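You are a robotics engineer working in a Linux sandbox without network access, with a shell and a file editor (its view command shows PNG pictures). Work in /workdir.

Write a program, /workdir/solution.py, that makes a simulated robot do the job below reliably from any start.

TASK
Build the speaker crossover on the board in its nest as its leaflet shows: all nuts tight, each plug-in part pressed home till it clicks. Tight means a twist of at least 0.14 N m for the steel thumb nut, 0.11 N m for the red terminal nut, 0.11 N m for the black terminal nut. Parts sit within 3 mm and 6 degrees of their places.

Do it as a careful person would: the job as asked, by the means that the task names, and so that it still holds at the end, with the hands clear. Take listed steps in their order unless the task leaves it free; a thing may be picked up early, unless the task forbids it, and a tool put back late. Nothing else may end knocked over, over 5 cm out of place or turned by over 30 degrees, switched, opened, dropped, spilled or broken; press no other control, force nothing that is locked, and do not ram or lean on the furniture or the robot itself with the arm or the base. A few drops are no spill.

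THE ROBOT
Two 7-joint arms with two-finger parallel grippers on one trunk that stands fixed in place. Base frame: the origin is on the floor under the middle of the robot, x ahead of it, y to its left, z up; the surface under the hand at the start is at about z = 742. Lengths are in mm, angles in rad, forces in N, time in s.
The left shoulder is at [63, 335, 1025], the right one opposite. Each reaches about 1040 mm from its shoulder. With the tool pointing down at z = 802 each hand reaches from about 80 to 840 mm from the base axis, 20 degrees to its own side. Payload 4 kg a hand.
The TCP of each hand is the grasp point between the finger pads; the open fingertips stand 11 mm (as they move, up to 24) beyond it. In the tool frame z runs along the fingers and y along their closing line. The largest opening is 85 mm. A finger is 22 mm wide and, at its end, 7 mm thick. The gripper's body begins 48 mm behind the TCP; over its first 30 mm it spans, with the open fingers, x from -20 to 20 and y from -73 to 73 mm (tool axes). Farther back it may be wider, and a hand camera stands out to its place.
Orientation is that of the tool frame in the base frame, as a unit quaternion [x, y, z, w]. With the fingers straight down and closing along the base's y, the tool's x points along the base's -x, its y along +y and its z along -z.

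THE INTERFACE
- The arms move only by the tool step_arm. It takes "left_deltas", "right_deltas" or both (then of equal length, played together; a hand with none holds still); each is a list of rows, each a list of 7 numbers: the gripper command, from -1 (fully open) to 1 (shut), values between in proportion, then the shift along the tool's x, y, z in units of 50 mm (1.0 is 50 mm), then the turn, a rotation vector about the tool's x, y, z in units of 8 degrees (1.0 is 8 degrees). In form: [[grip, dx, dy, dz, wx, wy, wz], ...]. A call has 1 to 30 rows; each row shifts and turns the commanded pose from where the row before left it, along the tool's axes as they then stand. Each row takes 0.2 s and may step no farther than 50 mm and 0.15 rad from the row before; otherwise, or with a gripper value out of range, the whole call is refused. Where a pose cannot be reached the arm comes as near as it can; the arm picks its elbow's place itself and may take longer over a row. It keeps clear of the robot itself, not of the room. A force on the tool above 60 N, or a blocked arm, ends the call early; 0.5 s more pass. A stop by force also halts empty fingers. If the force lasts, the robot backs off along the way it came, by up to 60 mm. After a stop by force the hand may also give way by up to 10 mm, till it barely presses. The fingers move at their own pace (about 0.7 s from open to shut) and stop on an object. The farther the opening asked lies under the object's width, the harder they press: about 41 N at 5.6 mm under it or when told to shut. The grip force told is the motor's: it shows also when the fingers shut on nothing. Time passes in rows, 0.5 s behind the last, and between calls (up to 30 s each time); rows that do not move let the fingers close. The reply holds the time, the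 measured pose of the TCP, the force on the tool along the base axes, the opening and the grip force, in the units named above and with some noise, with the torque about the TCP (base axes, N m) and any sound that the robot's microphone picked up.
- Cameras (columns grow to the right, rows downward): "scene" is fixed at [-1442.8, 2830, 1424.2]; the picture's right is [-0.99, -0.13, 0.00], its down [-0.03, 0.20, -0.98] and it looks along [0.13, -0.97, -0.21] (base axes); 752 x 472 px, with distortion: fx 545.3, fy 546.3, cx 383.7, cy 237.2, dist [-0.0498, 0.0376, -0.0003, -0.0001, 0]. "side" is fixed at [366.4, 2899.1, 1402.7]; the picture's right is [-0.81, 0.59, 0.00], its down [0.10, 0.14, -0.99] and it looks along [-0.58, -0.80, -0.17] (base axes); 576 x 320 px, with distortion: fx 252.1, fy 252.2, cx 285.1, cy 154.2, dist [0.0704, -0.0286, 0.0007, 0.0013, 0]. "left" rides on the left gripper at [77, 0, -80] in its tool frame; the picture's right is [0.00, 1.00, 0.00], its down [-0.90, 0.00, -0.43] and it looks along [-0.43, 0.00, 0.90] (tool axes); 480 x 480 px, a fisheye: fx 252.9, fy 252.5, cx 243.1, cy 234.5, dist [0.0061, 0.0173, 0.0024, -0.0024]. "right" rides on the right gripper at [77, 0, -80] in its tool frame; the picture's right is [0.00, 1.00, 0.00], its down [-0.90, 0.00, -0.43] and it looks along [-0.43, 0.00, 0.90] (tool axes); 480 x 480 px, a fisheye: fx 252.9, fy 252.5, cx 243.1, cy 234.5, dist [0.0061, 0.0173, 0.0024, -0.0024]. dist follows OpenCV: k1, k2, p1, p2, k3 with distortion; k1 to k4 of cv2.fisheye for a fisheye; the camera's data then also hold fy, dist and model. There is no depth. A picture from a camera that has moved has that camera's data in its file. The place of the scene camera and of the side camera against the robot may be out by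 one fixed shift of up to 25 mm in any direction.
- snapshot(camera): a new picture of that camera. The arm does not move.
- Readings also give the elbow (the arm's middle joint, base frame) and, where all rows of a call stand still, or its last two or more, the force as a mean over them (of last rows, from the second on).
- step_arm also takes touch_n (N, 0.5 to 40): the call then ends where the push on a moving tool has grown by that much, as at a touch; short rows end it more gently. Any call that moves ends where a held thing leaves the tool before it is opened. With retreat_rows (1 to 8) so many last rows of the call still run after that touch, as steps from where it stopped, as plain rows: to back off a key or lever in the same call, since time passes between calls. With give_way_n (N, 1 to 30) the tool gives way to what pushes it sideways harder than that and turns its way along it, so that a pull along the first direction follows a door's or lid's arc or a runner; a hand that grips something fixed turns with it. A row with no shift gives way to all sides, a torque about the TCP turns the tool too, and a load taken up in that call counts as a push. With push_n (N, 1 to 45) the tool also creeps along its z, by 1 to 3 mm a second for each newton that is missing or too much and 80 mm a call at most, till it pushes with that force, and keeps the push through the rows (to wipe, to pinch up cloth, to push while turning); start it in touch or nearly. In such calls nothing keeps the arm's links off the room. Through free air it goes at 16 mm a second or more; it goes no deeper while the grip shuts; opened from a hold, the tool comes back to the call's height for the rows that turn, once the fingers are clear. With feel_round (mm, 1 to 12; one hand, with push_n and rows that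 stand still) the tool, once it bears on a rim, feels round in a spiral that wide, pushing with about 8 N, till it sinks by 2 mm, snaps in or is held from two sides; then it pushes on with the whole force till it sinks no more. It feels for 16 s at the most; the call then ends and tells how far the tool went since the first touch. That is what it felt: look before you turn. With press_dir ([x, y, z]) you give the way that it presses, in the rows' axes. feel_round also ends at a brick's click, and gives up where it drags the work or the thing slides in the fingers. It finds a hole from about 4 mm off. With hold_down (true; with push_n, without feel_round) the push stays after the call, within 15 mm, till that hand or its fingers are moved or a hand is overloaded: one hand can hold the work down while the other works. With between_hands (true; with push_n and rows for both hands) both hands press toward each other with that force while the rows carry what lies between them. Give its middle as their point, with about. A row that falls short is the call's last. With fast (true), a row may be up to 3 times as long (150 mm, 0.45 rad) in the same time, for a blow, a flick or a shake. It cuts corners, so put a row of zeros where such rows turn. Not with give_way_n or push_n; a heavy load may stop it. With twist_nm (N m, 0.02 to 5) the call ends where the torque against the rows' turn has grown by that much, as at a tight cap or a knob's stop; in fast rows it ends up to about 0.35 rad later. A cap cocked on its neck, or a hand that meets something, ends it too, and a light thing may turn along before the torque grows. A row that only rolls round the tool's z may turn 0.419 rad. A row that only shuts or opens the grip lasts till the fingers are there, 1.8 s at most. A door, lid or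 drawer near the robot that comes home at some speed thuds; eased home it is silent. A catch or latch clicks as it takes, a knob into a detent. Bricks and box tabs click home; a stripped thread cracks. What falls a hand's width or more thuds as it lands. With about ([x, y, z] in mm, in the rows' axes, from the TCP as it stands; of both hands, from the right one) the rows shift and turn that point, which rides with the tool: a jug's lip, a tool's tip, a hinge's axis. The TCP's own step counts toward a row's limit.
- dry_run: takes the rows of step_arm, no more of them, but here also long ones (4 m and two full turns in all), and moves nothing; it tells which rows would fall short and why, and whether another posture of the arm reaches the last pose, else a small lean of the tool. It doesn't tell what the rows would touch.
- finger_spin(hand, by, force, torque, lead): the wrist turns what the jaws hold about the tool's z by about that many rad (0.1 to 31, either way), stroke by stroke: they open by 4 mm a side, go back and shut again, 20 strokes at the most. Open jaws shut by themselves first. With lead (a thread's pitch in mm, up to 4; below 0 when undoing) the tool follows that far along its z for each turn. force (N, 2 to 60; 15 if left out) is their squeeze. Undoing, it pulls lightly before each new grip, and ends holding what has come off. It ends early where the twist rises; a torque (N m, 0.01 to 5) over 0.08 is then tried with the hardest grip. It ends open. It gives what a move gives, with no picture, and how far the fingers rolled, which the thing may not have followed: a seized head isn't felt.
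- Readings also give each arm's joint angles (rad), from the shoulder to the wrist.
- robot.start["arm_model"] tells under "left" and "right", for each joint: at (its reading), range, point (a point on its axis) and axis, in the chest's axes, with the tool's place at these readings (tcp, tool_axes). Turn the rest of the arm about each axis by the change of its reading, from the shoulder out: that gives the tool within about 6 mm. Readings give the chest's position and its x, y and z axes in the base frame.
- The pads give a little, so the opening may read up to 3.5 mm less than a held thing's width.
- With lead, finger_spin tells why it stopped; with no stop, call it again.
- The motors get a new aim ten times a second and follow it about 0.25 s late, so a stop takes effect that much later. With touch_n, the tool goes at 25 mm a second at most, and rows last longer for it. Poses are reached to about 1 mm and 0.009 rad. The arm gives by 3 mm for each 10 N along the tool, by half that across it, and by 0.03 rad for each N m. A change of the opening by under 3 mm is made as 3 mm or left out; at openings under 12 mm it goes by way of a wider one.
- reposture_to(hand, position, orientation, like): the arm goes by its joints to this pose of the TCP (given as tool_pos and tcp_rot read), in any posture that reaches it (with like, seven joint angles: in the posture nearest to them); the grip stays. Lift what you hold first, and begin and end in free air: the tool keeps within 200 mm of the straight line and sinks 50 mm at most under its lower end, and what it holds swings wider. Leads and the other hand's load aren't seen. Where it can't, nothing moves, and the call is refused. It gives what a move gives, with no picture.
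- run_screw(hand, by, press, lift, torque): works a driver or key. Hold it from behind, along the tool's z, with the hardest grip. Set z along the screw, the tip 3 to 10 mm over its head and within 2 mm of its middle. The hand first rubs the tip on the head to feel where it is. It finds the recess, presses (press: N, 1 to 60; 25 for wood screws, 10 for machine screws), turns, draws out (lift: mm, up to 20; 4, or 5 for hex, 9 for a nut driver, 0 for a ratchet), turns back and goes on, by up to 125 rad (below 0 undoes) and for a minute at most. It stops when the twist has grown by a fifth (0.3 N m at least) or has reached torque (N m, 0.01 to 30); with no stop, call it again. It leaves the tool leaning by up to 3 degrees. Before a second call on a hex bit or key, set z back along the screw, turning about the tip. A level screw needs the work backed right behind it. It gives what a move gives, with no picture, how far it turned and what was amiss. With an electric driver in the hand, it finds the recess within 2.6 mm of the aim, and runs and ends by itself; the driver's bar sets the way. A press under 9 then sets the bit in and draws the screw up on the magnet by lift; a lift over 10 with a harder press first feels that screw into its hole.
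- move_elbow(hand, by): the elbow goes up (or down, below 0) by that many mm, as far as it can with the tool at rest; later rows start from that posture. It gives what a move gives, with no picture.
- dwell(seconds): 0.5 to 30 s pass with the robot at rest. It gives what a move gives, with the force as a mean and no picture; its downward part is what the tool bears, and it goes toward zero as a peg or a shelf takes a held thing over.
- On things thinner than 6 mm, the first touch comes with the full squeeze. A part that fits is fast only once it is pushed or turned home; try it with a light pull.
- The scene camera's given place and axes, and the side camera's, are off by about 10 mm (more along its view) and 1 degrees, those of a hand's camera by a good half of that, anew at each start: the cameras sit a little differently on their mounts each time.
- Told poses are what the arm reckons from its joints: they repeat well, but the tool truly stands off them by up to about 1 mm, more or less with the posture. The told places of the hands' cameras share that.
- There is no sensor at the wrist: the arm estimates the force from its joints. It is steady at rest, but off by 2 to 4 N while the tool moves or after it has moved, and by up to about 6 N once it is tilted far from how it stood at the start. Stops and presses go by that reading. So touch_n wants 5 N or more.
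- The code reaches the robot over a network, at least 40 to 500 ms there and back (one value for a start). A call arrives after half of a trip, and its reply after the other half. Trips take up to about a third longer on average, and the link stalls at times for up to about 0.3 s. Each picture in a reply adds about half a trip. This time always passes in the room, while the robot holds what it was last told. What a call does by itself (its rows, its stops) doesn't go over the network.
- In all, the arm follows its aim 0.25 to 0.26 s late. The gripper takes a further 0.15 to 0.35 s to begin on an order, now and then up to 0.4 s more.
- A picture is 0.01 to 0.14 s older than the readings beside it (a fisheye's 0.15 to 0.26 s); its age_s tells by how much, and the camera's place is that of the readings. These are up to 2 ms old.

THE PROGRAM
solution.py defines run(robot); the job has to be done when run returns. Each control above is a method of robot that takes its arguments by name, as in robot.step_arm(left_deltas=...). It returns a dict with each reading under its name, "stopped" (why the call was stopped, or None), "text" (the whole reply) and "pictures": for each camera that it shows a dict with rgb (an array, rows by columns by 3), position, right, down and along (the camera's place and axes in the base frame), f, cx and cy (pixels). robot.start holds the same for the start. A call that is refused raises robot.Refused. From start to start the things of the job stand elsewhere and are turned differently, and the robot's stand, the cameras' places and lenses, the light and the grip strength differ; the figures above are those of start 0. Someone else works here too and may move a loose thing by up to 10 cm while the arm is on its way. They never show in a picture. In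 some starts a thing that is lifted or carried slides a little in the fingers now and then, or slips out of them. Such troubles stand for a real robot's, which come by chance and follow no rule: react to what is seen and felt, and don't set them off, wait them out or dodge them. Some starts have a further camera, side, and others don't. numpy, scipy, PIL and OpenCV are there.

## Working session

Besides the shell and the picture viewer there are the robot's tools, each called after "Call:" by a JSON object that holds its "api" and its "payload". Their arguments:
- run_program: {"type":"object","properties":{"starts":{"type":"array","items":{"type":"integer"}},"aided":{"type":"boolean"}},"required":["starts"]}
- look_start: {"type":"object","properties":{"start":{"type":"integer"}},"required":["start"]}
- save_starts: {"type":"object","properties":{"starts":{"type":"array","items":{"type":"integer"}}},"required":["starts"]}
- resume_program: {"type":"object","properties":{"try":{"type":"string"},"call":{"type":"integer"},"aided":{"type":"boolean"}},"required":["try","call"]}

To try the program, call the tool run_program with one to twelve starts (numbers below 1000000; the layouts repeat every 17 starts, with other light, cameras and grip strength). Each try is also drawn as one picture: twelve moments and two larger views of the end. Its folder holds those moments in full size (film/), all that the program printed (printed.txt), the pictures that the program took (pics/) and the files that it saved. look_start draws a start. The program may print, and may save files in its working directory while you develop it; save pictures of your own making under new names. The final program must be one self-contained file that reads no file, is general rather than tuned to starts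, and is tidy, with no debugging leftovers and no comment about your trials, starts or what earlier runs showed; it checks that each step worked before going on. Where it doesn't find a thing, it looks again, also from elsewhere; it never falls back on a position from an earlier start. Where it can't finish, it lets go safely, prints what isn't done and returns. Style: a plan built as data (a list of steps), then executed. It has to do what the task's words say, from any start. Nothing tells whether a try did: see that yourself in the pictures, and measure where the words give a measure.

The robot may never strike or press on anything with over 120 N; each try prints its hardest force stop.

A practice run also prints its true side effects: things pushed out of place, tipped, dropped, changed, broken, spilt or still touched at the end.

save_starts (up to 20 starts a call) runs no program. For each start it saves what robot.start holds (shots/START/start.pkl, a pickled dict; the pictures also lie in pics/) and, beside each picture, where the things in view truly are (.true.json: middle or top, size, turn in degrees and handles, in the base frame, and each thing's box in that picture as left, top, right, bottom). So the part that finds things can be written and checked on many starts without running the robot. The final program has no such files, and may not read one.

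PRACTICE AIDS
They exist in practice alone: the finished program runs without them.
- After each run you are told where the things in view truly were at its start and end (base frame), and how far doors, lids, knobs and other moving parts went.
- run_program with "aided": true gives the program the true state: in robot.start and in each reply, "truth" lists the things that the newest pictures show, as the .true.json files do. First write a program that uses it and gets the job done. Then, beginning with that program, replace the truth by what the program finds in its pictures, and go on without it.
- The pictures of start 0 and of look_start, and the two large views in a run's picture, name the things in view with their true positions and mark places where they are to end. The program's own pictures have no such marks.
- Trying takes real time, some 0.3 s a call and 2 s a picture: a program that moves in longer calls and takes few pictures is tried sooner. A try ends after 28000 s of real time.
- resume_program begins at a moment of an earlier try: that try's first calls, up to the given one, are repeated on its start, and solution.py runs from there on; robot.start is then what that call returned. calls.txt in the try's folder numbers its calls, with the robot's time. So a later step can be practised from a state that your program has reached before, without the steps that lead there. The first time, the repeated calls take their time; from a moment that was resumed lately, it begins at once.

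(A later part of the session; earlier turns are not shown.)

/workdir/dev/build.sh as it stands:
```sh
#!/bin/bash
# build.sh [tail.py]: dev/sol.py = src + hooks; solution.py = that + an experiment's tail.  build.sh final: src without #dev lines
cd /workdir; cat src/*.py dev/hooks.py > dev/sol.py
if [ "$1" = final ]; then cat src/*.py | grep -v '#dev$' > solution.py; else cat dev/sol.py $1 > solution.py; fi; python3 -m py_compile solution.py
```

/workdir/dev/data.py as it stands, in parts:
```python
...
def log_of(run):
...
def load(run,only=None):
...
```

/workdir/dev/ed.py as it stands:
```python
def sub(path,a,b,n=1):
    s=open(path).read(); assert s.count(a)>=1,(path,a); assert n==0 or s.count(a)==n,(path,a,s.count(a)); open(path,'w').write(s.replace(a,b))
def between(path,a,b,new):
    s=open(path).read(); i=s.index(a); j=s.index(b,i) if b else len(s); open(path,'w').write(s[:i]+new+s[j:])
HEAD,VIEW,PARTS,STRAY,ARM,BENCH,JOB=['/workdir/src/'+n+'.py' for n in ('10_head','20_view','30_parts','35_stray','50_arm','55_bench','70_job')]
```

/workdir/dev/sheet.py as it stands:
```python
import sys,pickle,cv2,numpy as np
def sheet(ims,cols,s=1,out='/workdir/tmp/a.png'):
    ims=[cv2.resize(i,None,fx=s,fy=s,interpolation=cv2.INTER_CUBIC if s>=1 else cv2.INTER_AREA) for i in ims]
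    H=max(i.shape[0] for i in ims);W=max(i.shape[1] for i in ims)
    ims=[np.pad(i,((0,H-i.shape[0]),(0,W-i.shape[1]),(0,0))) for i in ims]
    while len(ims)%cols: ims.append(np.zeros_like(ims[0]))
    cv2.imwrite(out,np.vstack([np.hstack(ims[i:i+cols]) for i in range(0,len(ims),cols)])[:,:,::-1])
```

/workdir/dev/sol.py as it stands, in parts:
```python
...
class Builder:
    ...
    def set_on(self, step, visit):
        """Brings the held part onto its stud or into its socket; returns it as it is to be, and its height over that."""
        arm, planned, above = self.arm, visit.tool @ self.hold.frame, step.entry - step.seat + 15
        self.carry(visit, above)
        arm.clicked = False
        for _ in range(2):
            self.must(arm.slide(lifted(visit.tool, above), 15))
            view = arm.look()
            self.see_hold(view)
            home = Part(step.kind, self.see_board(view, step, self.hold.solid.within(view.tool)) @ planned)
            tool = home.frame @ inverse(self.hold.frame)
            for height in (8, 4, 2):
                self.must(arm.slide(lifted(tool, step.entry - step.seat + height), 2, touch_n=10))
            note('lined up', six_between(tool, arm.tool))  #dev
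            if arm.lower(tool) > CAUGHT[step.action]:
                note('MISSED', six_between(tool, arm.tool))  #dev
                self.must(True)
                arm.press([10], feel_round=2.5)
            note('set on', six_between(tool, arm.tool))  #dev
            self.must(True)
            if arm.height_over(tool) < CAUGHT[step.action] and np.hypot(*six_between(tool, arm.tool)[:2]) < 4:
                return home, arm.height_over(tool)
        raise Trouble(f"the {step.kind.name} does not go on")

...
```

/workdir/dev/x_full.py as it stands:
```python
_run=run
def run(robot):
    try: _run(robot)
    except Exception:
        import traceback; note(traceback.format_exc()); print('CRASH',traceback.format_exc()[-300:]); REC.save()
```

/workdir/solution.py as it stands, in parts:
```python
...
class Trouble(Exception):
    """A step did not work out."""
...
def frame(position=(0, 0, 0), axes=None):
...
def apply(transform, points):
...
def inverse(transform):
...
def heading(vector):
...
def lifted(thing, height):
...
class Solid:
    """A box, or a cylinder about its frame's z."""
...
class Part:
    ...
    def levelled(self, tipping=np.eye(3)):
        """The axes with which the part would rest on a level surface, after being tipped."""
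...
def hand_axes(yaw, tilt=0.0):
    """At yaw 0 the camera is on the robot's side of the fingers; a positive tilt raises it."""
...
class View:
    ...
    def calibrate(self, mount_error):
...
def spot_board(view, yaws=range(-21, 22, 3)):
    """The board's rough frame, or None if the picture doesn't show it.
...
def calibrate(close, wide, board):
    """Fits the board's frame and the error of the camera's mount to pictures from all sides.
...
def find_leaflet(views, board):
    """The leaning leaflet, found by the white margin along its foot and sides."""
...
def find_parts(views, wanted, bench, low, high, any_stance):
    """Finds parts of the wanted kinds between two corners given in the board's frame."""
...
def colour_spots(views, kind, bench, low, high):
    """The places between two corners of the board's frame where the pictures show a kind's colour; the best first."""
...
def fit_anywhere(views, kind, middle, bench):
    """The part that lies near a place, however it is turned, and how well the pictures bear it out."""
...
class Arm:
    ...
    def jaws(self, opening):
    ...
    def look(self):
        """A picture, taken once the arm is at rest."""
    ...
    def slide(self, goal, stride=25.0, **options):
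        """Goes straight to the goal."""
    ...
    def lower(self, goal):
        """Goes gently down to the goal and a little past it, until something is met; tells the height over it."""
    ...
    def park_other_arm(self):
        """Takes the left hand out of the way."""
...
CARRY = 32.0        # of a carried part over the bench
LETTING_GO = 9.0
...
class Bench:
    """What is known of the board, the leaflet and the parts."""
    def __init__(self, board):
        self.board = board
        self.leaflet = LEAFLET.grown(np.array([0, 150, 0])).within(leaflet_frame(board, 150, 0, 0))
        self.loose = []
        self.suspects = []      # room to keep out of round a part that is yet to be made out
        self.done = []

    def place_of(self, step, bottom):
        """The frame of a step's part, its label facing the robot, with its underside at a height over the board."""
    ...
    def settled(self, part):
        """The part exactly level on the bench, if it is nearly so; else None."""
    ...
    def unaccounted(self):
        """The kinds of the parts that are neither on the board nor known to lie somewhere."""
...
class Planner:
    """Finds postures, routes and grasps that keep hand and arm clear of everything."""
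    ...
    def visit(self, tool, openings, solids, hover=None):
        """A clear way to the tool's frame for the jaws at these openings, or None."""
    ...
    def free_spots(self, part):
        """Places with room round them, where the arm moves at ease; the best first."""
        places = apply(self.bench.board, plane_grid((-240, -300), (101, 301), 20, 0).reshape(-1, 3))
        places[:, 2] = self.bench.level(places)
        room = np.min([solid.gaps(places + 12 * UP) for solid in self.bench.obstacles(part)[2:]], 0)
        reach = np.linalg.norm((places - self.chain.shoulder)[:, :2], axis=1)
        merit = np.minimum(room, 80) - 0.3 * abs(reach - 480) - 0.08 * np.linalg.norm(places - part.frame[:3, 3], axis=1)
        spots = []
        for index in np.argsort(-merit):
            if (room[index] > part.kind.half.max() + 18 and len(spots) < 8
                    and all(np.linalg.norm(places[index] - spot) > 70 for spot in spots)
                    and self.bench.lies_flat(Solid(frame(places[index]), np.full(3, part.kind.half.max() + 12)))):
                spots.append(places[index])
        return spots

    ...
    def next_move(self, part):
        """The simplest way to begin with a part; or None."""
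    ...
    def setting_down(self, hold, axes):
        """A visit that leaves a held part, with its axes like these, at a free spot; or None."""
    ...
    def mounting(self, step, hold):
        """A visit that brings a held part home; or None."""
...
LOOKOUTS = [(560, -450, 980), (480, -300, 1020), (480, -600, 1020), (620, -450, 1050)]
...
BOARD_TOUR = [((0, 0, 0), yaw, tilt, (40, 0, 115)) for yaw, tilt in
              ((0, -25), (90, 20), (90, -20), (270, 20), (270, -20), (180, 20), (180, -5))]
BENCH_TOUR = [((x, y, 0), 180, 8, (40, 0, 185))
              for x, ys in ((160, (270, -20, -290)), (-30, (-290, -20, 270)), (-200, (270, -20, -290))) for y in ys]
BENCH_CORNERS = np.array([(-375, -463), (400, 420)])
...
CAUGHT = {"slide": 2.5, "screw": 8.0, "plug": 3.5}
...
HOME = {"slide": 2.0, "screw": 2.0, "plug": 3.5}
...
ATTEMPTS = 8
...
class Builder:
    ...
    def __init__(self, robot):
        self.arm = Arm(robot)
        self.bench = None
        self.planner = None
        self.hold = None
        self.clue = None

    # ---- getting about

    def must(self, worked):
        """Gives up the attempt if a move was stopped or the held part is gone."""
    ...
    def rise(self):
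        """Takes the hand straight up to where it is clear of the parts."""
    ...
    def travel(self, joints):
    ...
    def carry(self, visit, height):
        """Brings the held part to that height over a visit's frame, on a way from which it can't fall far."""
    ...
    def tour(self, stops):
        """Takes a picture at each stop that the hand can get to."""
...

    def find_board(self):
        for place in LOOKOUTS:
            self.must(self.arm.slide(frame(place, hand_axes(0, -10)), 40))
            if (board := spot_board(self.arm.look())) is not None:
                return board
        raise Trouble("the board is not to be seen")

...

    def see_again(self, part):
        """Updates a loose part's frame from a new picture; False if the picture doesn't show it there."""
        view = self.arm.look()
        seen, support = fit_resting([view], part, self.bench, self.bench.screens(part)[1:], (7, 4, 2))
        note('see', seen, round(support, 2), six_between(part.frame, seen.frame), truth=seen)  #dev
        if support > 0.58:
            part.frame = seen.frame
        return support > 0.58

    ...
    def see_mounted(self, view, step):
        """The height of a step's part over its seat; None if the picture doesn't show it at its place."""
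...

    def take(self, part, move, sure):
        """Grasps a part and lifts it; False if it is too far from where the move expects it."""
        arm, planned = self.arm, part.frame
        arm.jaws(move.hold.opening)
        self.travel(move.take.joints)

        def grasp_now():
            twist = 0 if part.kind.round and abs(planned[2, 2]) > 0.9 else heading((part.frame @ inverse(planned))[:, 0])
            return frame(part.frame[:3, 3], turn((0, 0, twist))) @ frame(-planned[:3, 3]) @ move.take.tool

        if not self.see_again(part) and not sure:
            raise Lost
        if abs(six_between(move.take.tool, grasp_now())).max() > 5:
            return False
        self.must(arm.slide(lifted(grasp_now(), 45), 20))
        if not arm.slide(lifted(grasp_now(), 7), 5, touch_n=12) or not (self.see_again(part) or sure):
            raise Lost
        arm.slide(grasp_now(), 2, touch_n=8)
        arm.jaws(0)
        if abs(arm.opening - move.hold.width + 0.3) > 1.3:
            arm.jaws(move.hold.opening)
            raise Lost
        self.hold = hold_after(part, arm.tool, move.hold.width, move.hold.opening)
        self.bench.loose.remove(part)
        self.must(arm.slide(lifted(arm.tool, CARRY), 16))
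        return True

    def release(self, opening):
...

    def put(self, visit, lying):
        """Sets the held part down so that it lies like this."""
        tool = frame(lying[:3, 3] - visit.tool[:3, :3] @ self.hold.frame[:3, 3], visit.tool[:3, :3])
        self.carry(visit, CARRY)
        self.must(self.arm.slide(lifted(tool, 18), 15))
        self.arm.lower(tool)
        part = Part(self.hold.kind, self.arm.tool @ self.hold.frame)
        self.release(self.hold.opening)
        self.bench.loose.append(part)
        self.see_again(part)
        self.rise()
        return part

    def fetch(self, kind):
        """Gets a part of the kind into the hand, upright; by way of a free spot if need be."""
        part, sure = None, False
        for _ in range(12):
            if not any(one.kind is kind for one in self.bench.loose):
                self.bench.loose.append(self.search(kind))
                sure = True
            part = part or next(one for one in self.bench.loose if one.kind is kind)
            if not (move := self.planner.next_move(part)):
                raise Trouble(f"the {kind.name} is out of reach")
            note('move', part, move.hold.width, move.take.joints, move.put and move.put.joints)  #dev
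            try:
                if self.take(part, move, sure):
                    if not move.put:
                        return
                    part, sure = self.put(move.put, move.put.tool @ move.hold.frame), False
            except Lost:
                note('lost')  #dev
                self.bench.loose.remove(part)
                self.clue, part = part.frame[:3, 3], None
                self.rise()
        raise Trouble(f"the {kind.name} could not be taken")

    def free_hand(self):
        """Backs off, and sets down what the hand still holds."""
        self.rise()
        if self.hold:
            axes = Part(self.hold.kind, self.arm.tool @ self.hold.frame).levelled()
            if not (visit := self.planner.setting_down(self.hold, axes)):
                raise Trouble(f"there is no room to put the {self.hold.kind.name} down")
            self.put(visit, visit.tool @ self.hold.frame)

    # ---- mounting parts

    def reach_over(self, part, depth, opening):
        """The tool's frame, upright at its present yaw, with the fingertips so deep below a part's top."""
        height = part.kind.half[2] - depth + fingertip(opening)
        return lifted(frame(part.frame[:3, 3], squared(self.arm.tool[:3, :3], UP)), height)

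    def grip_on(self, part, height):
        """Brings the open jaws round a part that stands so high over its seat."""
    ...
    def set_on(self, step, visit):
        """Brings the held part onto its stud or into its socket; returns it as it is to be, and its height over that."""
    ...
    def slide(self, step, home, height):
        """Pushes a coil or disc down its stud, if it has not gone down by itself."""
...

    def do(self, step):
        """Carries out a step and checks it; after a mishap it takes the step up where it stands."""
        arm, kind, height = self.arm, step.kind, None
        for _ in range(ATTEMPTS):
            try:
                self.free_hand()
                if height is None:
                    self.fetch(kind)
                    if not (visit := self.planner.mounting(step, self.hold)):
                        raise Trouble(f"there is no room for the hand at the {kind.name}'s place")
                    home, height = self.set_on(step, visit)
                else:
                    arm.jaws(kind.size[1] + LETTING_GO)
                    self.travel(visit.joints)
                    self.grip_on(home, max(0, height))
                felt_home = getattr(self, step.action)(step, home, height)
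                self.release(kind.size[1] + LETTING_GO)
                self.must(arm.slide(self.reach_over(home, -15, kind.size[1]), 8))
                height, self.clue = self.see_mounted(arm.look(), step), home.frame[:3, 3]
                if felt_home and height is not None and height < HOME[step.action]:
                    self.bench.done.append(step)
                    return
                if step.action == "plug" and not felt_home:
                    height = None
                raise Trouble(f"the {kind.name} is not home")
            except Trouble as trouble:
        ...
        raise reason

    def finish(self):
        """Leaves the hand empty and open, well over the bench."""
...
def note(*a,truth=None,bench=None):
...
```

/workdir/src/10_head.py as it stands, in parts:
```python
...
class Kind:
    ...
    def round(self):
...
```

```bash
cd /workdir; cat > tmp/e.py <<'E'
exec(open('/workdir/dev/ed.py').read())
between(JOB,'    def find_board(self):','    def see_again(self, part):','''    def survey(self, lookout):
        """Finds the board from a lookout, then measures it and what lies round it; tells whether that worked."""
        if self.planner:
            self.travel(self.arm.chain.home)
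        self.must(self.arm.slide(frame(lookout, hand_axes(0, -10)), 40))
        if (board := spot_board(self.arm.look())) is None:
            return False
        self.bench = bench = Bench(board)
        self.planner = Planner(self.arm.chain, bench)
        close, wide = self.tour(BOARD_TOUR), self.tour(BENCH_TOUR)
        board, mount_error, support = calibrate(close, wide, board)
        note('board', board[:3, 3], heading(board[:, 0]), support)  #dev
        if support < 0.6:
            return False
        bench.board, self.arm.mount_error = board, mount_error
        bench.leaflet = find_leaflet(wide, board)
        bench.loose = find_parts(wide, bench.unaccounted(), bench, *BENCH_CORNERS, any_stance=False)
        for part in self.bench.loose: note('found', part)  #dev
        return True

    def get_ready(self):
        self.arm.park_other_arm()
        if not any(map(self.survey, LOOKOUTS)):
            raise Trouble("the board is not to be seen")

    def inspect(self, kind, place):
        """Looks at a place from all sides; the part of that kind that lies there, or None."""
        point = apply(inverse(self.bench.board), place)
        self.bench.suspects = [Solid(frame(place), np.linalg.norm(kind.half) + np.array([10, 10, 8]), round=True)]
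        try:
            views = self.tour([(point, yaw, -15, (-5, 0, 50)) for yaw in (45, 135, 225, 315)] + [(point, 180, 12, (40, 0, 60))])
        finally:
            self.bench.suspects = []
        if len(views) < 3:
            return None
        part, merit = fit_anywhere(views, kind, place, self.bench)
        note('inspected', kind.name, place, part, merit, fit_anywhere.stats, truth=part, bench=self.bench)  #dev
        return (self.bench.settled(part) or part) if merit > 0.5 else None

    def search(self, step):
        """Looks for a step's part: round the place where it was last, then all over the bench from two sides."""
        bench, kind, tours = self.bench, step.kind, []
        if self.clue is not None:
            middle = apply(inverse(bench.board), self.clue)[:2]
            point = (*np.clip(middle, (-220, -340), (170, 300)), 0)
            at_home = [bench.place_of(step, step.seat + 2)[:3, 3]] * bool(np.hypot(*middle - (step.x, step.y)) < 30)
            tours.append(([(point, yaw, -10, (25, 0, 130)) for yaw in (270, 180, 90, 0)],
                          np.clip([middle - 160, middle + 160], *BENCH_CORNERS), at_home))
        tours += [([(point, yaw + side, tilt, spot) for point, yaw, tilt, spot in BENCH_TOUR], BENCH_CORNERS, [])
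                  for side in (0, 90)]
        for stops, corners, hunches in tours:
            views = self.tour(stops)
            outlined = [part.frame[:3, 3] for part in find_parts(views, [kind], bench, *corners, any_stance=True)]
            for place in outlined + colour_spots(views, kind, bench, *corners)[:3] + hunches:
                note('search', kind.name, len(outlined), place, colour_spots.bulk[:4], np.array(corners).ravel(), bench=bench)  #dev
                if part := self.inspect(kind, place):
                    self.inspected = part
                    bench.loose.insert(0, part)
                    return part
        raise Trouble(f"the {kind.name} is not to be found")

''')
sub(JOB,'''        self.clue = None

    # ---- getting about''','''        self.clue = None        # where a missing part was last
        self.inspected = None   # the part that was last made out from all sides

    # ---- getting about''')
sub(JOB,'''    def take(self, part, move, sure):
        """Grasps a part and lifts it; False if it is too far from where the move expects it."""
        arm, planned = self.arm, part.frame
''','''    def take(self, part, move):
        """Grasps a part and lifts it; False if it is too far from where the move expects it."""
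        arm, planned, sure = self.arm, part.frame, part is self.inspected
''')
between(JOB,'    def put(self, visit, lying):','    # ---- mounting parts','''    def put(self, visit):
        """Sets the held part down and lets go of it."""
        arm, hold, planned = self.arm, self.hold, visit.tool @ self.planned_hold
        return None

''')
between(JOB,'    def put(self, visit):','    # ---- mounting parts','''    def put(self, visit, lying):
        """Sets the held part down so that it lies like this."""
        tool = frame(lying[:3, 3] - visit.tool[:3, :3] @ self.hold.frame[:3, 3], visit.tool[:3, :3])
        self.carry(visit, CARRY)
        height = self.arm.lower(tool)
        self.must(True)
        if height > 7:
            self.bench.blocked.append(lying[:3, 3])
            raise Trouble(f"something is in the way of the {self.hold.kind.name}")
        part = Part(self.hold.kind, lifted(self.arm.tool @ self.hold.frame, -height))
        self.release(self.hold.opening)
        self.bench.loose.insert(0, part)
        self.see_again(part)
        self.rise()

    def fetch(self, step):
        """Gets a step's part into the hand, upright; by way of a free spot if need be."""
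        kind = step.kind
        for _ in range(12):
            if kind in self.bench.unaccounted():
                self.search(step)
            part = next(one for one in self.bench.loose if one.kind is kind)
            if not (move := self.planner.next_move(part)):
                raise Trouble(f"the {kind.name} is out of reach")
            note('move', part, move.hold.width, move.take.joints, move.put and move.put.joints)  #dev
            try:
                if self.take(part, move):
                    if not move.put:
                        return
                    self.put(move.put, move.put.tool @ move.hold.frame)
            except Lost:
                note('lost')  #dev
                self.bench.loose.remove(part)
                self.clue = part.frame[:3, 3]
                self.rise()
        raise Trouble(f"the {kind.name} could not be taken")

    def free_hand(self):
        """Backs off, and sets down what the hand still holds."""
        self.rise()
        if self.hold:
            axes = Part(self.hold.kind, self.arm.tool @ self.hold.frame).levelled()
            if not (visit := self.planner.setting_down(self.hold, axes)):
                raise Trouble(f"there is no room to put the {self.hold.kind.name} down")
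            self.put(visit, visit.tool @ self.hold.frame)

''')
between(JOB,'    def do(self, step):','    def finish(self):','''    def recover(self, step):
        """Searches for a step's part. If it is at its place, returns it as it is to be, and its height over that."""
        self.rise()
        part, place = self.search(step), self.bench.place_of(step, step.seat)
        shift = (part.frame - place)[:3, 3]
        if np.hypot(*shift[:2]) > 2.5 or shift[2] > CAUGHT[step.action] or part.turns_to_go or abs(part.frame[2, 2]) < 0.99:
            return None, None
        note('AT HOME', shift)  #dev
        self.bench.loose.remove(part)
        return Part(step.kind, frame(place[:3, 3] + shift * (1, 1, 0), place[:3, :3])), shift[2]

    def do(self, step):
        """Carries out a step and checks it; after a mishap it takes the step up where it stands."""
        arm, kind, visit, height, self.clue = self.arm, step.kind, None, None, None
        for _ in range(ATTEMPTS):
            try:
                self.free_hand()
                if visit and height is None and kind in self.bench.unaccounted():
                    home, height = self.recover(step)
                if height is None:
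                    self.fetch(step)
                    if not (visit := self.planner.mounting(step, self.hold)):
                        raise Trouble(f"there is no room for the hand at the {kind.name}'s place")
                    home, height = self.set_on(step, visit)
                else:
                    arm.jaws(kind.size[1] + LETTING_GO)
                    self.travel(visit.joints)
                    self.grip_on(home, max(0, height))
                felt_home = getattr(self, step.action)(step, home, height)
                self.release(kind.size[1] + LETTING_GO)
                self.must(arm.slide(self.reach_over(home, -15, kind.size[1]), 8))
                height, self.clue = self.see_mounted(arm.look(), step), home.frame[:3, 3]
                if step.action == "plug" and not felt_home:
                    height = None
                if height is None:
                    home, height = self.recover(step)
                if felt_home and height is not None and height < HOME[step.action]:
                    self.bench.done.append(step)
                    return
                raise Trouble(f"the {kind.name} is not home")
            except Trouble as trouble:
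                note('TROUBLE', trouble)  #dev
                reason = trouble
        raise reason

''')
sub(BENCH,'''        self.done = []
''','''        self.blocked = []       # spots where something was felt to lie
        self.done = []
''')
sub(BENCH,"> 70 for spot in spots)","> 70 for spot in spots + self.bench.blocked)")
E
python3 tmp/e.py; dev/build.sh dev/x_full.py; python3 -m pyflakes solution.py | head; python3 - <<'E'
import pickle,numpy as np
s=pickle.load(open('/workdir/shots/0/start.pkl','rb'))
print(s['arm_model']['right']['at'], s['right_joint angles'])
E
```

```text
[-0.33057, 0.4126, 0.4585, 1.3268, -0.18029, 1.44234, -2.36178] [-0.33, 0.412, 0.459, 1.326, -0.18, 1.442, -2.361]
python3.13: No module named pyflakes
```

```bash
cd /workdir; python3 - <<'E'
exec(open('/workdir/dev/ed.py').read())
sub(JOB,'''        self.carry(visit, above)
        arm.clicked = False
''','''        arm.clicked = False
        self.carry(visit, above)
''')
E
cat dev/aid.py; python3 -c "
import json
d=json.load(open('/workdir/shots/0/pics/000_right.true.json'))
print(d.keys())
for t in d['things'][:20]: print(t)
"; ls runs/012_start522; cat runs/012_start522/printed.txt | head; ls runs/012_start522/film; cat dev/rec.py
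```

```text
def kind_of(name):
    for key,k in (('red t',RED_NUT),('black t',BLACK_NUT),('thumb',THUMB_NUT),('large',LARGE_COIL),('medium',MEDIUM_COIL),('small',SMALL_COIL),('disc',DISC),('red cap',RED_CAP),('yellow',YELLOW_CAP),('blue',BLUE_CAP),('resis',RESISTOR),('fuse',FUSE),('green',LOW_PLUG),('orange',HIGH_PLUG)):
        if key in name: return k
def part_of(t):
    p=Part(kind_of(t['name']),frame(t['centre'],turn((0,0,t['yaw']))@turn((90*(t['tilt']>45),0,0)))); p.tilt=t['tilt']; return p
def leaflet_at(board,x=170,y=0,yaw=0): return Solid.spanning((0,-212,0),(12,212,260)).within(board@frame((x,y,-18),turn((0,0,yaw)))@frame(axes=turn((0,30,0))))
dict_keys(['time_s', 'things'])
{'name': 'large copper coil', 'centre': [528.0, -178.0, 755.0], 'size': [56.0, 56.0, 26.0], 'yaw': -149.0, 'tilt': 0, 'foot_top_z': [742.0, 768.0], 'box': [435, 211, 462, 241]}
{'name': 'white clamp disc', 'centre': [746.0, -265.0, 746.0], 'size': [27.0, 27.0, 8.0], 'yaw': 53.0, 'tilt': 0, 'foot_top_z': [742.0, 750.0], 'box': [382, 304, 395, 315]}
{'name': 'medium copper coil', 'centre': [373.0, -458.0, 751.0], 'size': [44.0, 44.0, 22.0], 'yaw': -56.0, 'tilt': 0, 'foot_top_z': [740.0, 762.0], 'box': [322, 114, 356, 145]}
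{'name': 'white clamp disc', 'centre': [589.0, -258.0, 746.0], 'size': [27.0, 27.0, 8.0], 'yaw': -65.0, 'tilt': 0, 'foot_top_z': [742.0, 750.0], 'box': [405, 244, 418, 258]}
{'name': 'small copper coil', 'centre': [718.0, -324.0, 751.0], 'size': [34.0, 34.0, 18.0], 'yaw': -131.0, 'tilt': 0, 'foot_top_z': [742.0, 760.0], 'box': [362, 294, 380, 312]}
{'name': 'white clamp disc', 'centre': [648.0, -134.0, 746.0], 'size': [27.0, 27.0, 8.0], 'yaw': 146.0, 'tilt': 0, 'foot_top_z': [742.0, 750.0], 'box': [438, 265, 448, 278]}
{'name': 'red terminal nut', 'centre': [405.0, -826.0, 749.0], 'size': [20.0, 20.0, 18.0], 'yaw': -164.0, 'tilt': 0, 'foot_top_z': [740.0, 758.0], 'box': [100, 146, 115, 160]}
{'name': 'black terminal nut', 'centre': [438.0, -474.0, 749.0], 'size': [20.0, 20.0, 18.0], 'yaw': 111.0, 'tilt': 0, 'foot_top_z': [740.0, 758.0], 'box': [318, 162, 333, 177]}
{'name': 'steel thumb nut', 'centre': [707.0, -484.0, 749.0], 'size': [22.0, 22.0, 14.0], 'yaw': -105.0, 'tilt': 0, 'foot_top_z': [742.0, 756.0], 'box': [297, 298, 308, 310]}
{'name': 'steel thumb nut', 'centre': [338.0, -203.0, 747.0], 'size': [22.0, 22.0, 14.0], 'yaw': 85.0, 'tilt': 0, 'foot_top_z': [740.0, 754.0], 'box': [451, 123, 466, 139]}
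{'name': 'steel thumb nut', 'centre': [644.0, -211.0, 749.0], 'size': [22.0, 22.0, 14.0], 'yaw': -107.0, 'tilt': 0, 'foot_top_z': [742.0, 756.0], 'box': [416, 268, 426, 279]}
{'name': 'red capacitor', 'centre': [492.0, -769.0, 753.0], 'size': [40.0, 22.0, 30.0], 'yaw': 136.0, 'tilt': 90, 'foot_top_z': [742.0, 764.0], 'box': [129, 186, 159, 218]}
{'name': 'yellow capacitor', 'centre': [370.0, -763.0, 749.0], 'size': [32.0, 18.0, 26.0], 'yaw': -121.0, 'tilt': 90, 'foot_top_z': [740.0, 758.0], 'box': [126, 114, 156, 142]}
{'name': 'blue capacitor', 'centre': [713.0, -568.0, 749.0], 'size': [25.0, 14.0, 22.0], 'yaw': 95.0, 'tilt': 90, 'foot_top_z': [742.0, 756.0], 'box': [254, 300, 267, 314]}
{'name': 'blue capacitor', 'centre': [641.0, -690.0, 749.0], 'size': [25.0, 14.0, 22.0], 'yaw': -133.0, 'tilt': 90, 'foot_top_z': [742.0, 756.0], 'box': [187, 268, 206, 286]}
{'name': 'white resistor', 'centre': [425.0, -293.0, 746.0], 'size': [18.0, 12.0, 34.0], 'yaw': -168.0, 'tilt': 90, 'foot_top_z': [740.0, 752.0], 'box': [407, 162, 427, 179]}
calls.txt
film
film.png
log.pkl
pics
printed.txt
solution.py
trace.txt
All parts are on.
00_0s.png
01_41s.png
02_77s.png
03_132s.png
04_342s.png
05_590s.png
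06_730s.png
07_1080s.png
08_1589s.png
09_1963s.png
10_2302s.png
11_2631s.png
import pickle, time
class Rec:
    "records every call and reply of the robot"
    def __init__(s,robot):
        s.robot=robot; s.start=robot.start; s.Refused=robot.Refused; s.log=[('start',{},{k:v for k,v in robot.start.items() if k!='pictures'})]; s.f=open('trace.txt','w'); s.g=open('log.pkl','wb'); pickle.dump(s.log[0],s.g)
    def __getattr__(s,name):
        def call(**kw):
            r=getattr(s.robot,name)(**kw); s.log.append((name,kw,{**r,'pictures':{c:{a:b for a,b in p.items() if a!='rgb'} for c,p in r.get('pictures',{}).items()}})); n=len(s.log)-1; pickle.dump(s.log[-1],s.g); s.g.flush()
            k={a.replace('right_deltas','n'):(len(b) if a.endswith('deltas') else b) for a,b in kw.items() if a not in ('hand','like','orientation','position')}
            rd=' '.join(f"{a[6:9]}={r[a]}" for a in ('right_tool_pos','right_contact_force','right_width','right_grip_force') if a in r)
            ex={a:b for a,b in r.items() if not a.startswith(('left_','right_','chest','right joints allow','left joints allow','stopped in')) and a not in('text','truth','pictures','time','stopped','taken','head pan, tilt','stops so far')}
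            if name!='snapshot': s.f.write(f"#{n} t{r.get('time','')} {name} {k} {rd} {(r['stopped'] or '')[:110]} {ex or ''}\n")
            else: s.f.write(f"#{n} snapshot\n")
            s.f.flush(); return r
        return call
    def note(s,*a): s.f.write('   '+' '.join(str(x) for x in a)+'\n'); s.f.flush()
    def save(s): s.g.flush()
```

View /workdir/runs/012_start522/film.png

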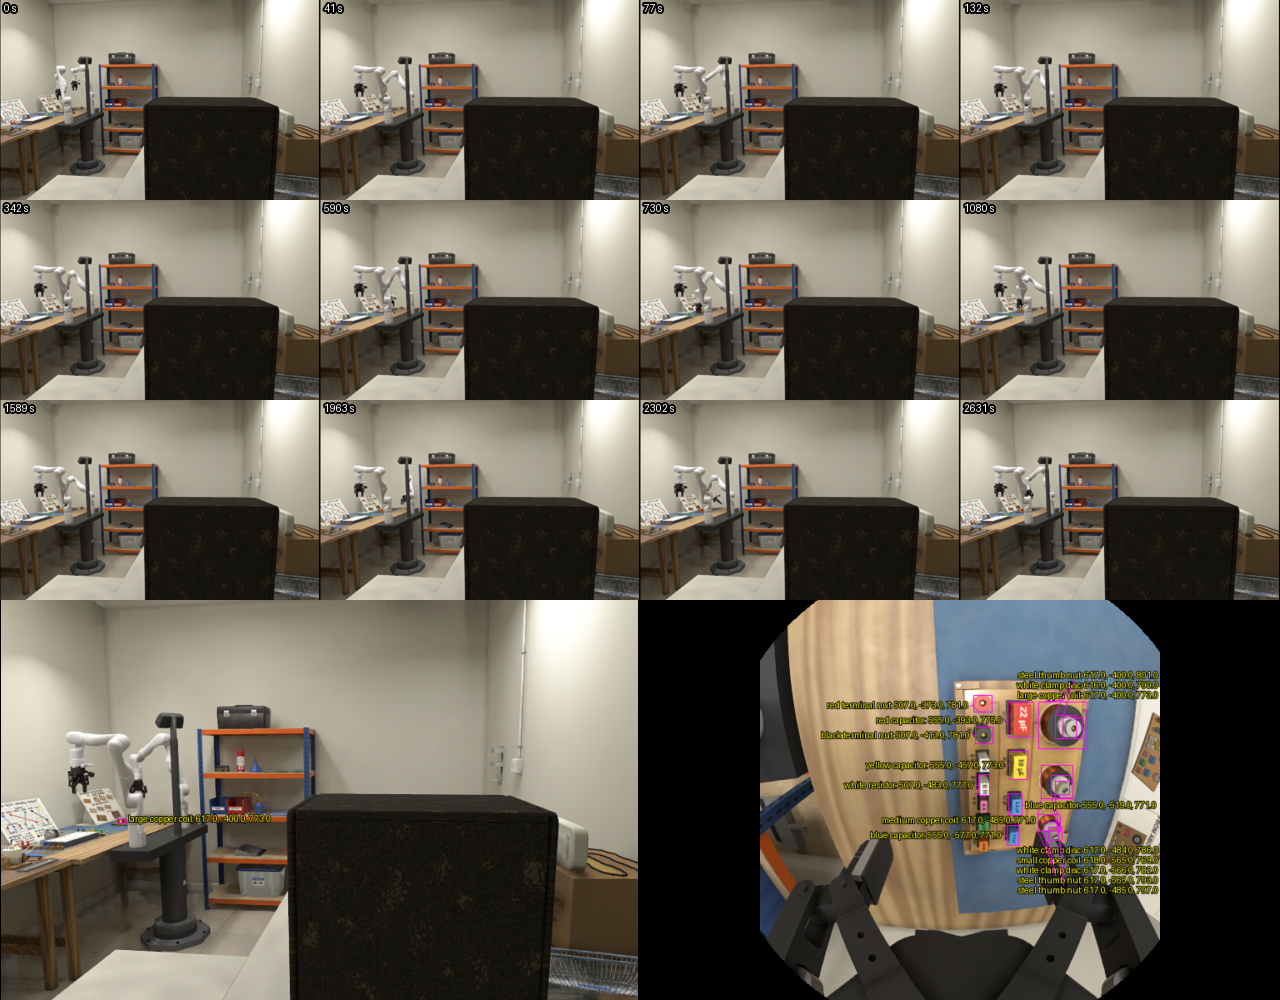

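View /workdir/start0/pics/000_right.png

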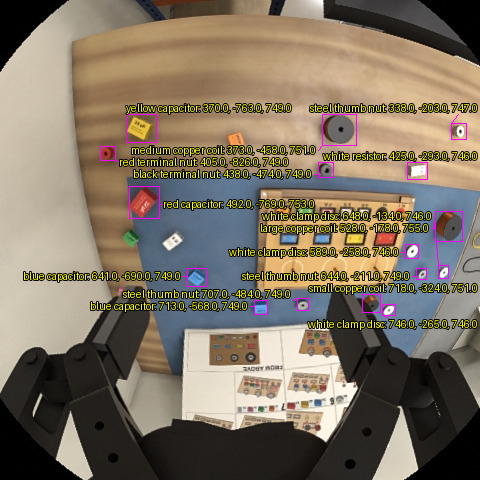

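```bash
cd /workdir; grep -c "^   lost" runs/012_*/trace.txt runs/013_*/trace.txt | tr '\n' ' '; echo; for r in runs/012_* runs/013_*; do grep -n -B6 "^   lost" $r/trace.txt | grep "see\|move\|lost" | cut -c1-170 | sed "s/^/${r: -3} /"; done | head -60
```

```text
runs/012_start522/trace.txt:0 runs/012_start523/trace.txt:0 runs/012_start524/trace.txt:1 runs/012_start525/trace.txt:0 runs/012_start526/trace.txt:0 runs/012_start527/trace.txt:0 runs/012_start528/trace.txt:1 runs/012_start529/trace.txt:0 runs/012_start530/trace.txt:0 runs/012_start531/trace.txt:0 runs/012_start532/trace.txt:0 runs/012_start533/trace.txt:1 runs/013_start534/trace.txt:5 runs/013_start535/trace.txt:0 runs/013_start536/trace.txt:0 runs/013_start537/trace.txt:3 runs/013_start538/trace.txt:6 runs/013_start539/trace.txt:0 runs/013_start540/trace.txt:0 runs/013_start541/trace.txt:0 runs/013_start542/trace.txt:4 runs/013_start543/trace.txt:2 runs/013_start544/trace.txt:2 runs/013_start545/trace.txt:0 
524 189-   see <large coil [ 377.7 -343.3  753.2] top=[0. 0. 1.] x=-8 []> 0.73 [ 0.02 -0.25  0.11  0.    0.   -8.43] ERR [0.7 0.7 0.2]
524 192:   lost
528 475-   see <steel thumb nut [ 776.7 -100.1  749.1] top=[0. 0. 1.] x=4 []> 0.79 [ 0.86  1.26  0.    0.    0.   -0.05] ERR [ 0.7 -0.1  0.1]
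528 480-   see <steel thumb nut [ 776.5 -101.   749.1] top=[0. 0. 1.] x=4 []> 0.05 [-0.3  -0.94  0.    0.    0.   -0.  ] ERR [61.5  8.   0.1]
528 481:   lost
533 350-   see <clamp disc [ 552.2 -247.5  747.1] top=[0. 0. 1.] x=0 []> 0.88 [ 0.28 -0.08  0.07  0.    0.    0.26] ERR [1.2 0.5 1.1]
533 355-   see <clamp disc [ 557.5 -244.5  747.1] top=[0. 0. 1.] x=0 []> 0.07 [ 5.31  2.99 -0.01  0.    0.    0.  ] ERR [-50.5  -0.5   1.1]
533 356:   lost
534 1000-   move <steel thumb nut [ 540.8 -246.8  744.7] top=[-0.03  0.02  1.  ] x=-39 []> 22 [0.17 0.61 0.   1.63 0.   0.9  2.29] [ 0.15  0.63  0.    1.6  -0.03  0.93  2.33]
534 1005-   see <steel thumb nut [ 540.9 -246.8  744.6] top=[-0.06  0.03  1.  ] x=-41 []> 0.54 [ 0.01  0.05 -0.13  0.22 -1.73 -1.95]
534 1006:   lost
534 2859-   move <blue capacitor [ 518.8 -675.3  748.8] top=[-0.98  0.18 -0.  ] x=-100 [1.5  0.71 0.8  0.47]> 25 [-0.88  0.6   0.    2.   -1.56  0.41 -1.  ] [ 0.52  1.15  0. 
534 2864-   see <blue capacitor [ 518.  -676.   748.8] top=[-0.99  0.16 -0.  ] x=-99 []> 0.64 [ 0.85 -0.04  0.67 -0.    0.74 -0.  ] ERR [-1.  -2.  -0.2]
534 2865:   lost
534 4100-   move <pink fuse [ 447.6 -615.4  744.8] top=[ 1.   -0.09  0.  ] x=85 [1.41 0.61 0.86 0.94]> 20 [-0.49  1.    0.    1.    0.21  1.67  0.37] [-0.63  0.99  0.9   2.14
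534 4105-   see <pink fuse [ 447.7 -615.4  744.8] top=[ 0.99 -0.1   0.  ] x=84 []> 0.05 [ 0.01 -0.02  0.15  0.   -0.88  0.  ] ERR [108.7   1.6  -0.2]
534 4106:   lost
534 4240-   move <white resistor [ 391.1 -647.4  745.8] top=[-0.22 -0.98 -0.  ] x=-13 [1.47 0.62 0.87 0.65]> 18 [-0.83  0.94  0.45  1.29 -0.69  1.62 -0.37] [-0.19  0.74  0.  
534 4245-   see <white resistor [ 389.3 -645.9  745.8] top=[-0.29 -0.96 -0.  ] x=-17 []> 0.21 [-2.12  0.02 -1.06 -0.   -4.2   0.  ] ERR [ 14.3 -85.9  -0.2]
534 4246:   lost
534 4416-   see <white resistor [ 441.1 -626.7  756.8] top=[0. 0. 1.] x=-6 []> 0.95 [ 0.54  0.66  0.    0.   -0.   -2.56] ERR [-0.9 -1.7 -0.2]
534 4421-   see <white resistor [ 441.2 -627.   756.8] top=[0. 0. 1.] x=-5 []> 0.55 [ 0.09 -0.25 -0.    0.   -0.    0.96] ERR [-0.8 -2.  -0.2]
534 4422:   lost
537 294-   see <medium coil [ 680.1 -163.8  753.1] top=[0. 0. 1.] x=-5 []> 0.88 [-0.12 -0.36  0.03  0.    0.   -5.81] ERR [0.1 0.2 0.1]
537 299-   see <medium coil [ 677.3 -159.1  753.1] top=[0. 0. 1.] x=-5 []> 0.04 [-3.17  4.48  0.01  0.    0.    0.  ] ERR [ 52.3 -38.1   0.1]
537 300:   lost
537 465-   move <clamp disc [687.5 -88.8 746.1] top=[0. 0. 1.] x=-0 [1.46 0.72 0.82 1.13]> 27 [ 0.36  1.05  0.    0.72 -0.    1.37 -0.37] None
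537 470-   see <clamp disc [688.5 -90.2 746.1] top=[0. 0. 1.] x=-0 []> 0.19 [ 1.02 -1.43  0.01  0.    0.   -0.44] ERR [ 69.5 -10.2   0.1]
537 471:   lost
537 1018-   move <blue capacitor [ 510.5 -174.8  749.1] top=[-0.36 -0.93 -0.  ] x=-21 []> 25 [ 0.36  0.89  0.9   2.16 -1.62  1.55  2.77] [0.59 1.   0.   1.06 0.36 1.64 0.54]
537 1023-   see <blue capacitor [ 510.9 -173.4  749.1] top=[-0.37 -0.93 -0.  ] x=-22 []> 0.57 [-0.17 -0.03 -1.36 -0.   -0.43 -0.  ] ERR [0.9 1.6 0.1]
537 1024:   lost
538 229-   see <large coil [ 528.5 -213.9  759.7] top=[-0.03  0.02  1.  ] x=14 []> 0.75 [-1.8   0.59 -0.21 -1.06 -1.7  14.41] ERR [-1.5  0.1  4.7]
538 234-   see <large coil [ 526.8 -212.4  759.4] top=[-0.02 -0.01  1.  ] x=13 []> 0.21 [-1.28  1.9  -0.2   1.84  0.01 -1.48] ERR [-3.2  1.6  4.4]
538 235:   lost
538 1004-   move <blue capacitor [ 345.8 -715.2  760.6] top=[ 0.98  0.21 -0.  ] x=102 []> 25 [-0.61  0.92  0.    1.25  0.47  1.47  0.66] [-0.53  1.27  0.45  0.67  0.11  1.98 
538 1009-   see <blue capacitor [ 344.6 -714.2  760.3] top=[0.96 0.27 0.  ] x=105 []> 0.64 [ 1.2  -0.24 -0.95 -0.26  3.33  0.17] ERR [9.6 2.8 9.3]
538 1010:   lost
538 1122-   move <blue capacitor [ 349.7 -714.5  748.8] top=[-0.02 -0.    1.  ] x=-85 []> 14 [-0.93  0.6   0.    1.66  0.    0.89 -0.56] None
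538 1127-   see <blue capacitor [ 348.4 -714.4  750.9] top=[-0. -0.  1.] x=-83 []> 0.6 [-0.18 -1.27  2.07 -1.12 -0.1   1.84] ERR [-0.6  0.6 -0.1]
538 1128:   lost
538 1413-   see <yellow capacitor [ 425.6 -615.6  748.9] top=[-0.83  0.55 -0.  ] x=-123 []> 0.88 [-2.66 -0.02 -1.69 -0.   -0.55  0.  ] ERR [-0.4  0.4 -0.1]
538 1418-   see <yellow capacitor [ 427.6 -612.6  748.9] top=[-0.84  0.54 -0.  ] x=-123 []> 0.19 [-3.59  0.   -0.02 -0.    0.45 -0.  ] ERR [ 52.6 -17.6  -0.1]
538 1419:   lost
538 1479-   move <yellow capacitor [ 410.3 -654.8  762.6] top=[-0.85  0.52  0.02] x=58 []> 32 [-0.55  0.48  0.45  2.39 -2.25  0.53 -0.63] [-0.44  1.17  0.    0.86  0.47  1.88
538 1484-   see <yellow capacitor [ 410.8 -657.1  762.3] top=[-0.87  0.49 -0.02] x=61 []> 0.55 [-1.72  0.28 -1.61 -2.14 -2.15 -0.77] ERR [-3.2  1.9  7.3]
538 1485:   lost
538 1548-   move <yellow capacitor [ 410.2 -654.6  759.8] top=[-0.05  0.03  1.  ] x=-116 []> 32 [-0.75  0.59  0.    1.67  0.    0.88  0.3 ] [-0.74  0.63  0.    1.61  0.02  0.
538 1553-   see <yellow capacitor [ 411.7 -654.8  759.8] top=[-0.1   0.05  0.99] x=-115 []> 0.52 [-0.44  1.49 -0.06  3.13 -0.25  0.7 ] ERR [-6.3  3.2  6.8]
538 1554:   lost
542 1054-   see <yellow capacitor [ 389.5 -663.2  753.4] top=[ 0. -0.  1.] x=134 []> 0.9 [-0.2   0.29 -0.08 -0.    0.   -1.79] ERR [0.5 0.8 0.4]
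542 1059-   see <yellow capacitor [ 388.8 -663.5  753.4] top=[ 0. -0.  1.] x=136 []> 0.64 [ 0.19  0.75 -0.01 -0.    0.    2.12] ERR [-0.2  0.5  0.4]
542 1060:   lost
542 1098-   see <yellow capacitor [ 386.2 -663.8  753.4] top=[ 0. -0.  1.] x=143 []> 0.31 [1.73 2.69 0.15 0.35 0.23 7.73] ERR [ 5.2 10.2  0.4]
542 1101:   lost
542 1139-   see <yellow capacitor [ 376.9 -671.3  753.4] top=[-0.  0.  1.] x=168 []> 0.38 [ 3.88  0.2   0.13 -0.4  -0.25 17.03] ERR [ 2.9 11.7  0.4]
542 1142:   lost
542 1180-   see <yellow capacitor [ 370.9 -685.6  753.4] top=[ 0. -0.  1.] x=-20 []> 0.5 [-1.84 -3.63 -0.    0.01 -0.16 -5.22] ERR [0.9 4.4 0.4]
542 1183:   lost
543 139-   see <black terminal nut [ 394.3 -632.7  750.2] top=[0.72 0.69 0.02] x=134 []> 0.6 [ 0.07 -0.03  0.3  -1.01 -1.25  0.04] ERR [0.3 0.3 0.2]
```

```bash
cd /workdir; cat > tmp/mv.py <<'E'
import sys;sys.path.insert(0,'/workdir/dev')
from data import *
import re
# find parts that moved without being handled: compare truth over time
for run in sorted(os.path.basename(p) for p in glob.glob('/workdir/runs/012_*')+glob.glob('/workdir/runs/013_*')):
    L=log_of(run); last=None; out=[]
    hist={}
    for n,(name,kw,r) in enumerate(L):
        if 'right_tool_pos' in r: tool=np.array(r['right_tool_pos']); t=r.get('time')
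        if name=='snapshot' and r.get('truth') and n<130:
            for th in r['truth']:
                hist.setdefault(th['name'],{}).setdefault(tuple(np.round(th['centre'][:2])),(n,t))
    cnt={'white clamp disc':3,'steel thumb nut':3,'blue capacitor':2,'white resistor':2}
    print(run,[(k,v) for k,v in hist.items() if len(v)>cnt.get(k,1) and 'terminal' not in k])
E
timeout 500 python3 tmp/mv.py | cut -c1-300
```

```text
012_start522 []
012_start523 []
012_start524 []
012_start525 []
012_start526 []
012_start527 []
012_start528 []
012_start529 []
012_start530 []
012_start531 []
012_start532 []
012_start533 []
013_start534 []
013_start535 []
013_start536 []
013_start537 []
013_start538 []
013_start539 []
013_start540 []
013_start541 []
013_start542 []
013_start543 []
013_start544 []
013_start545 []
```

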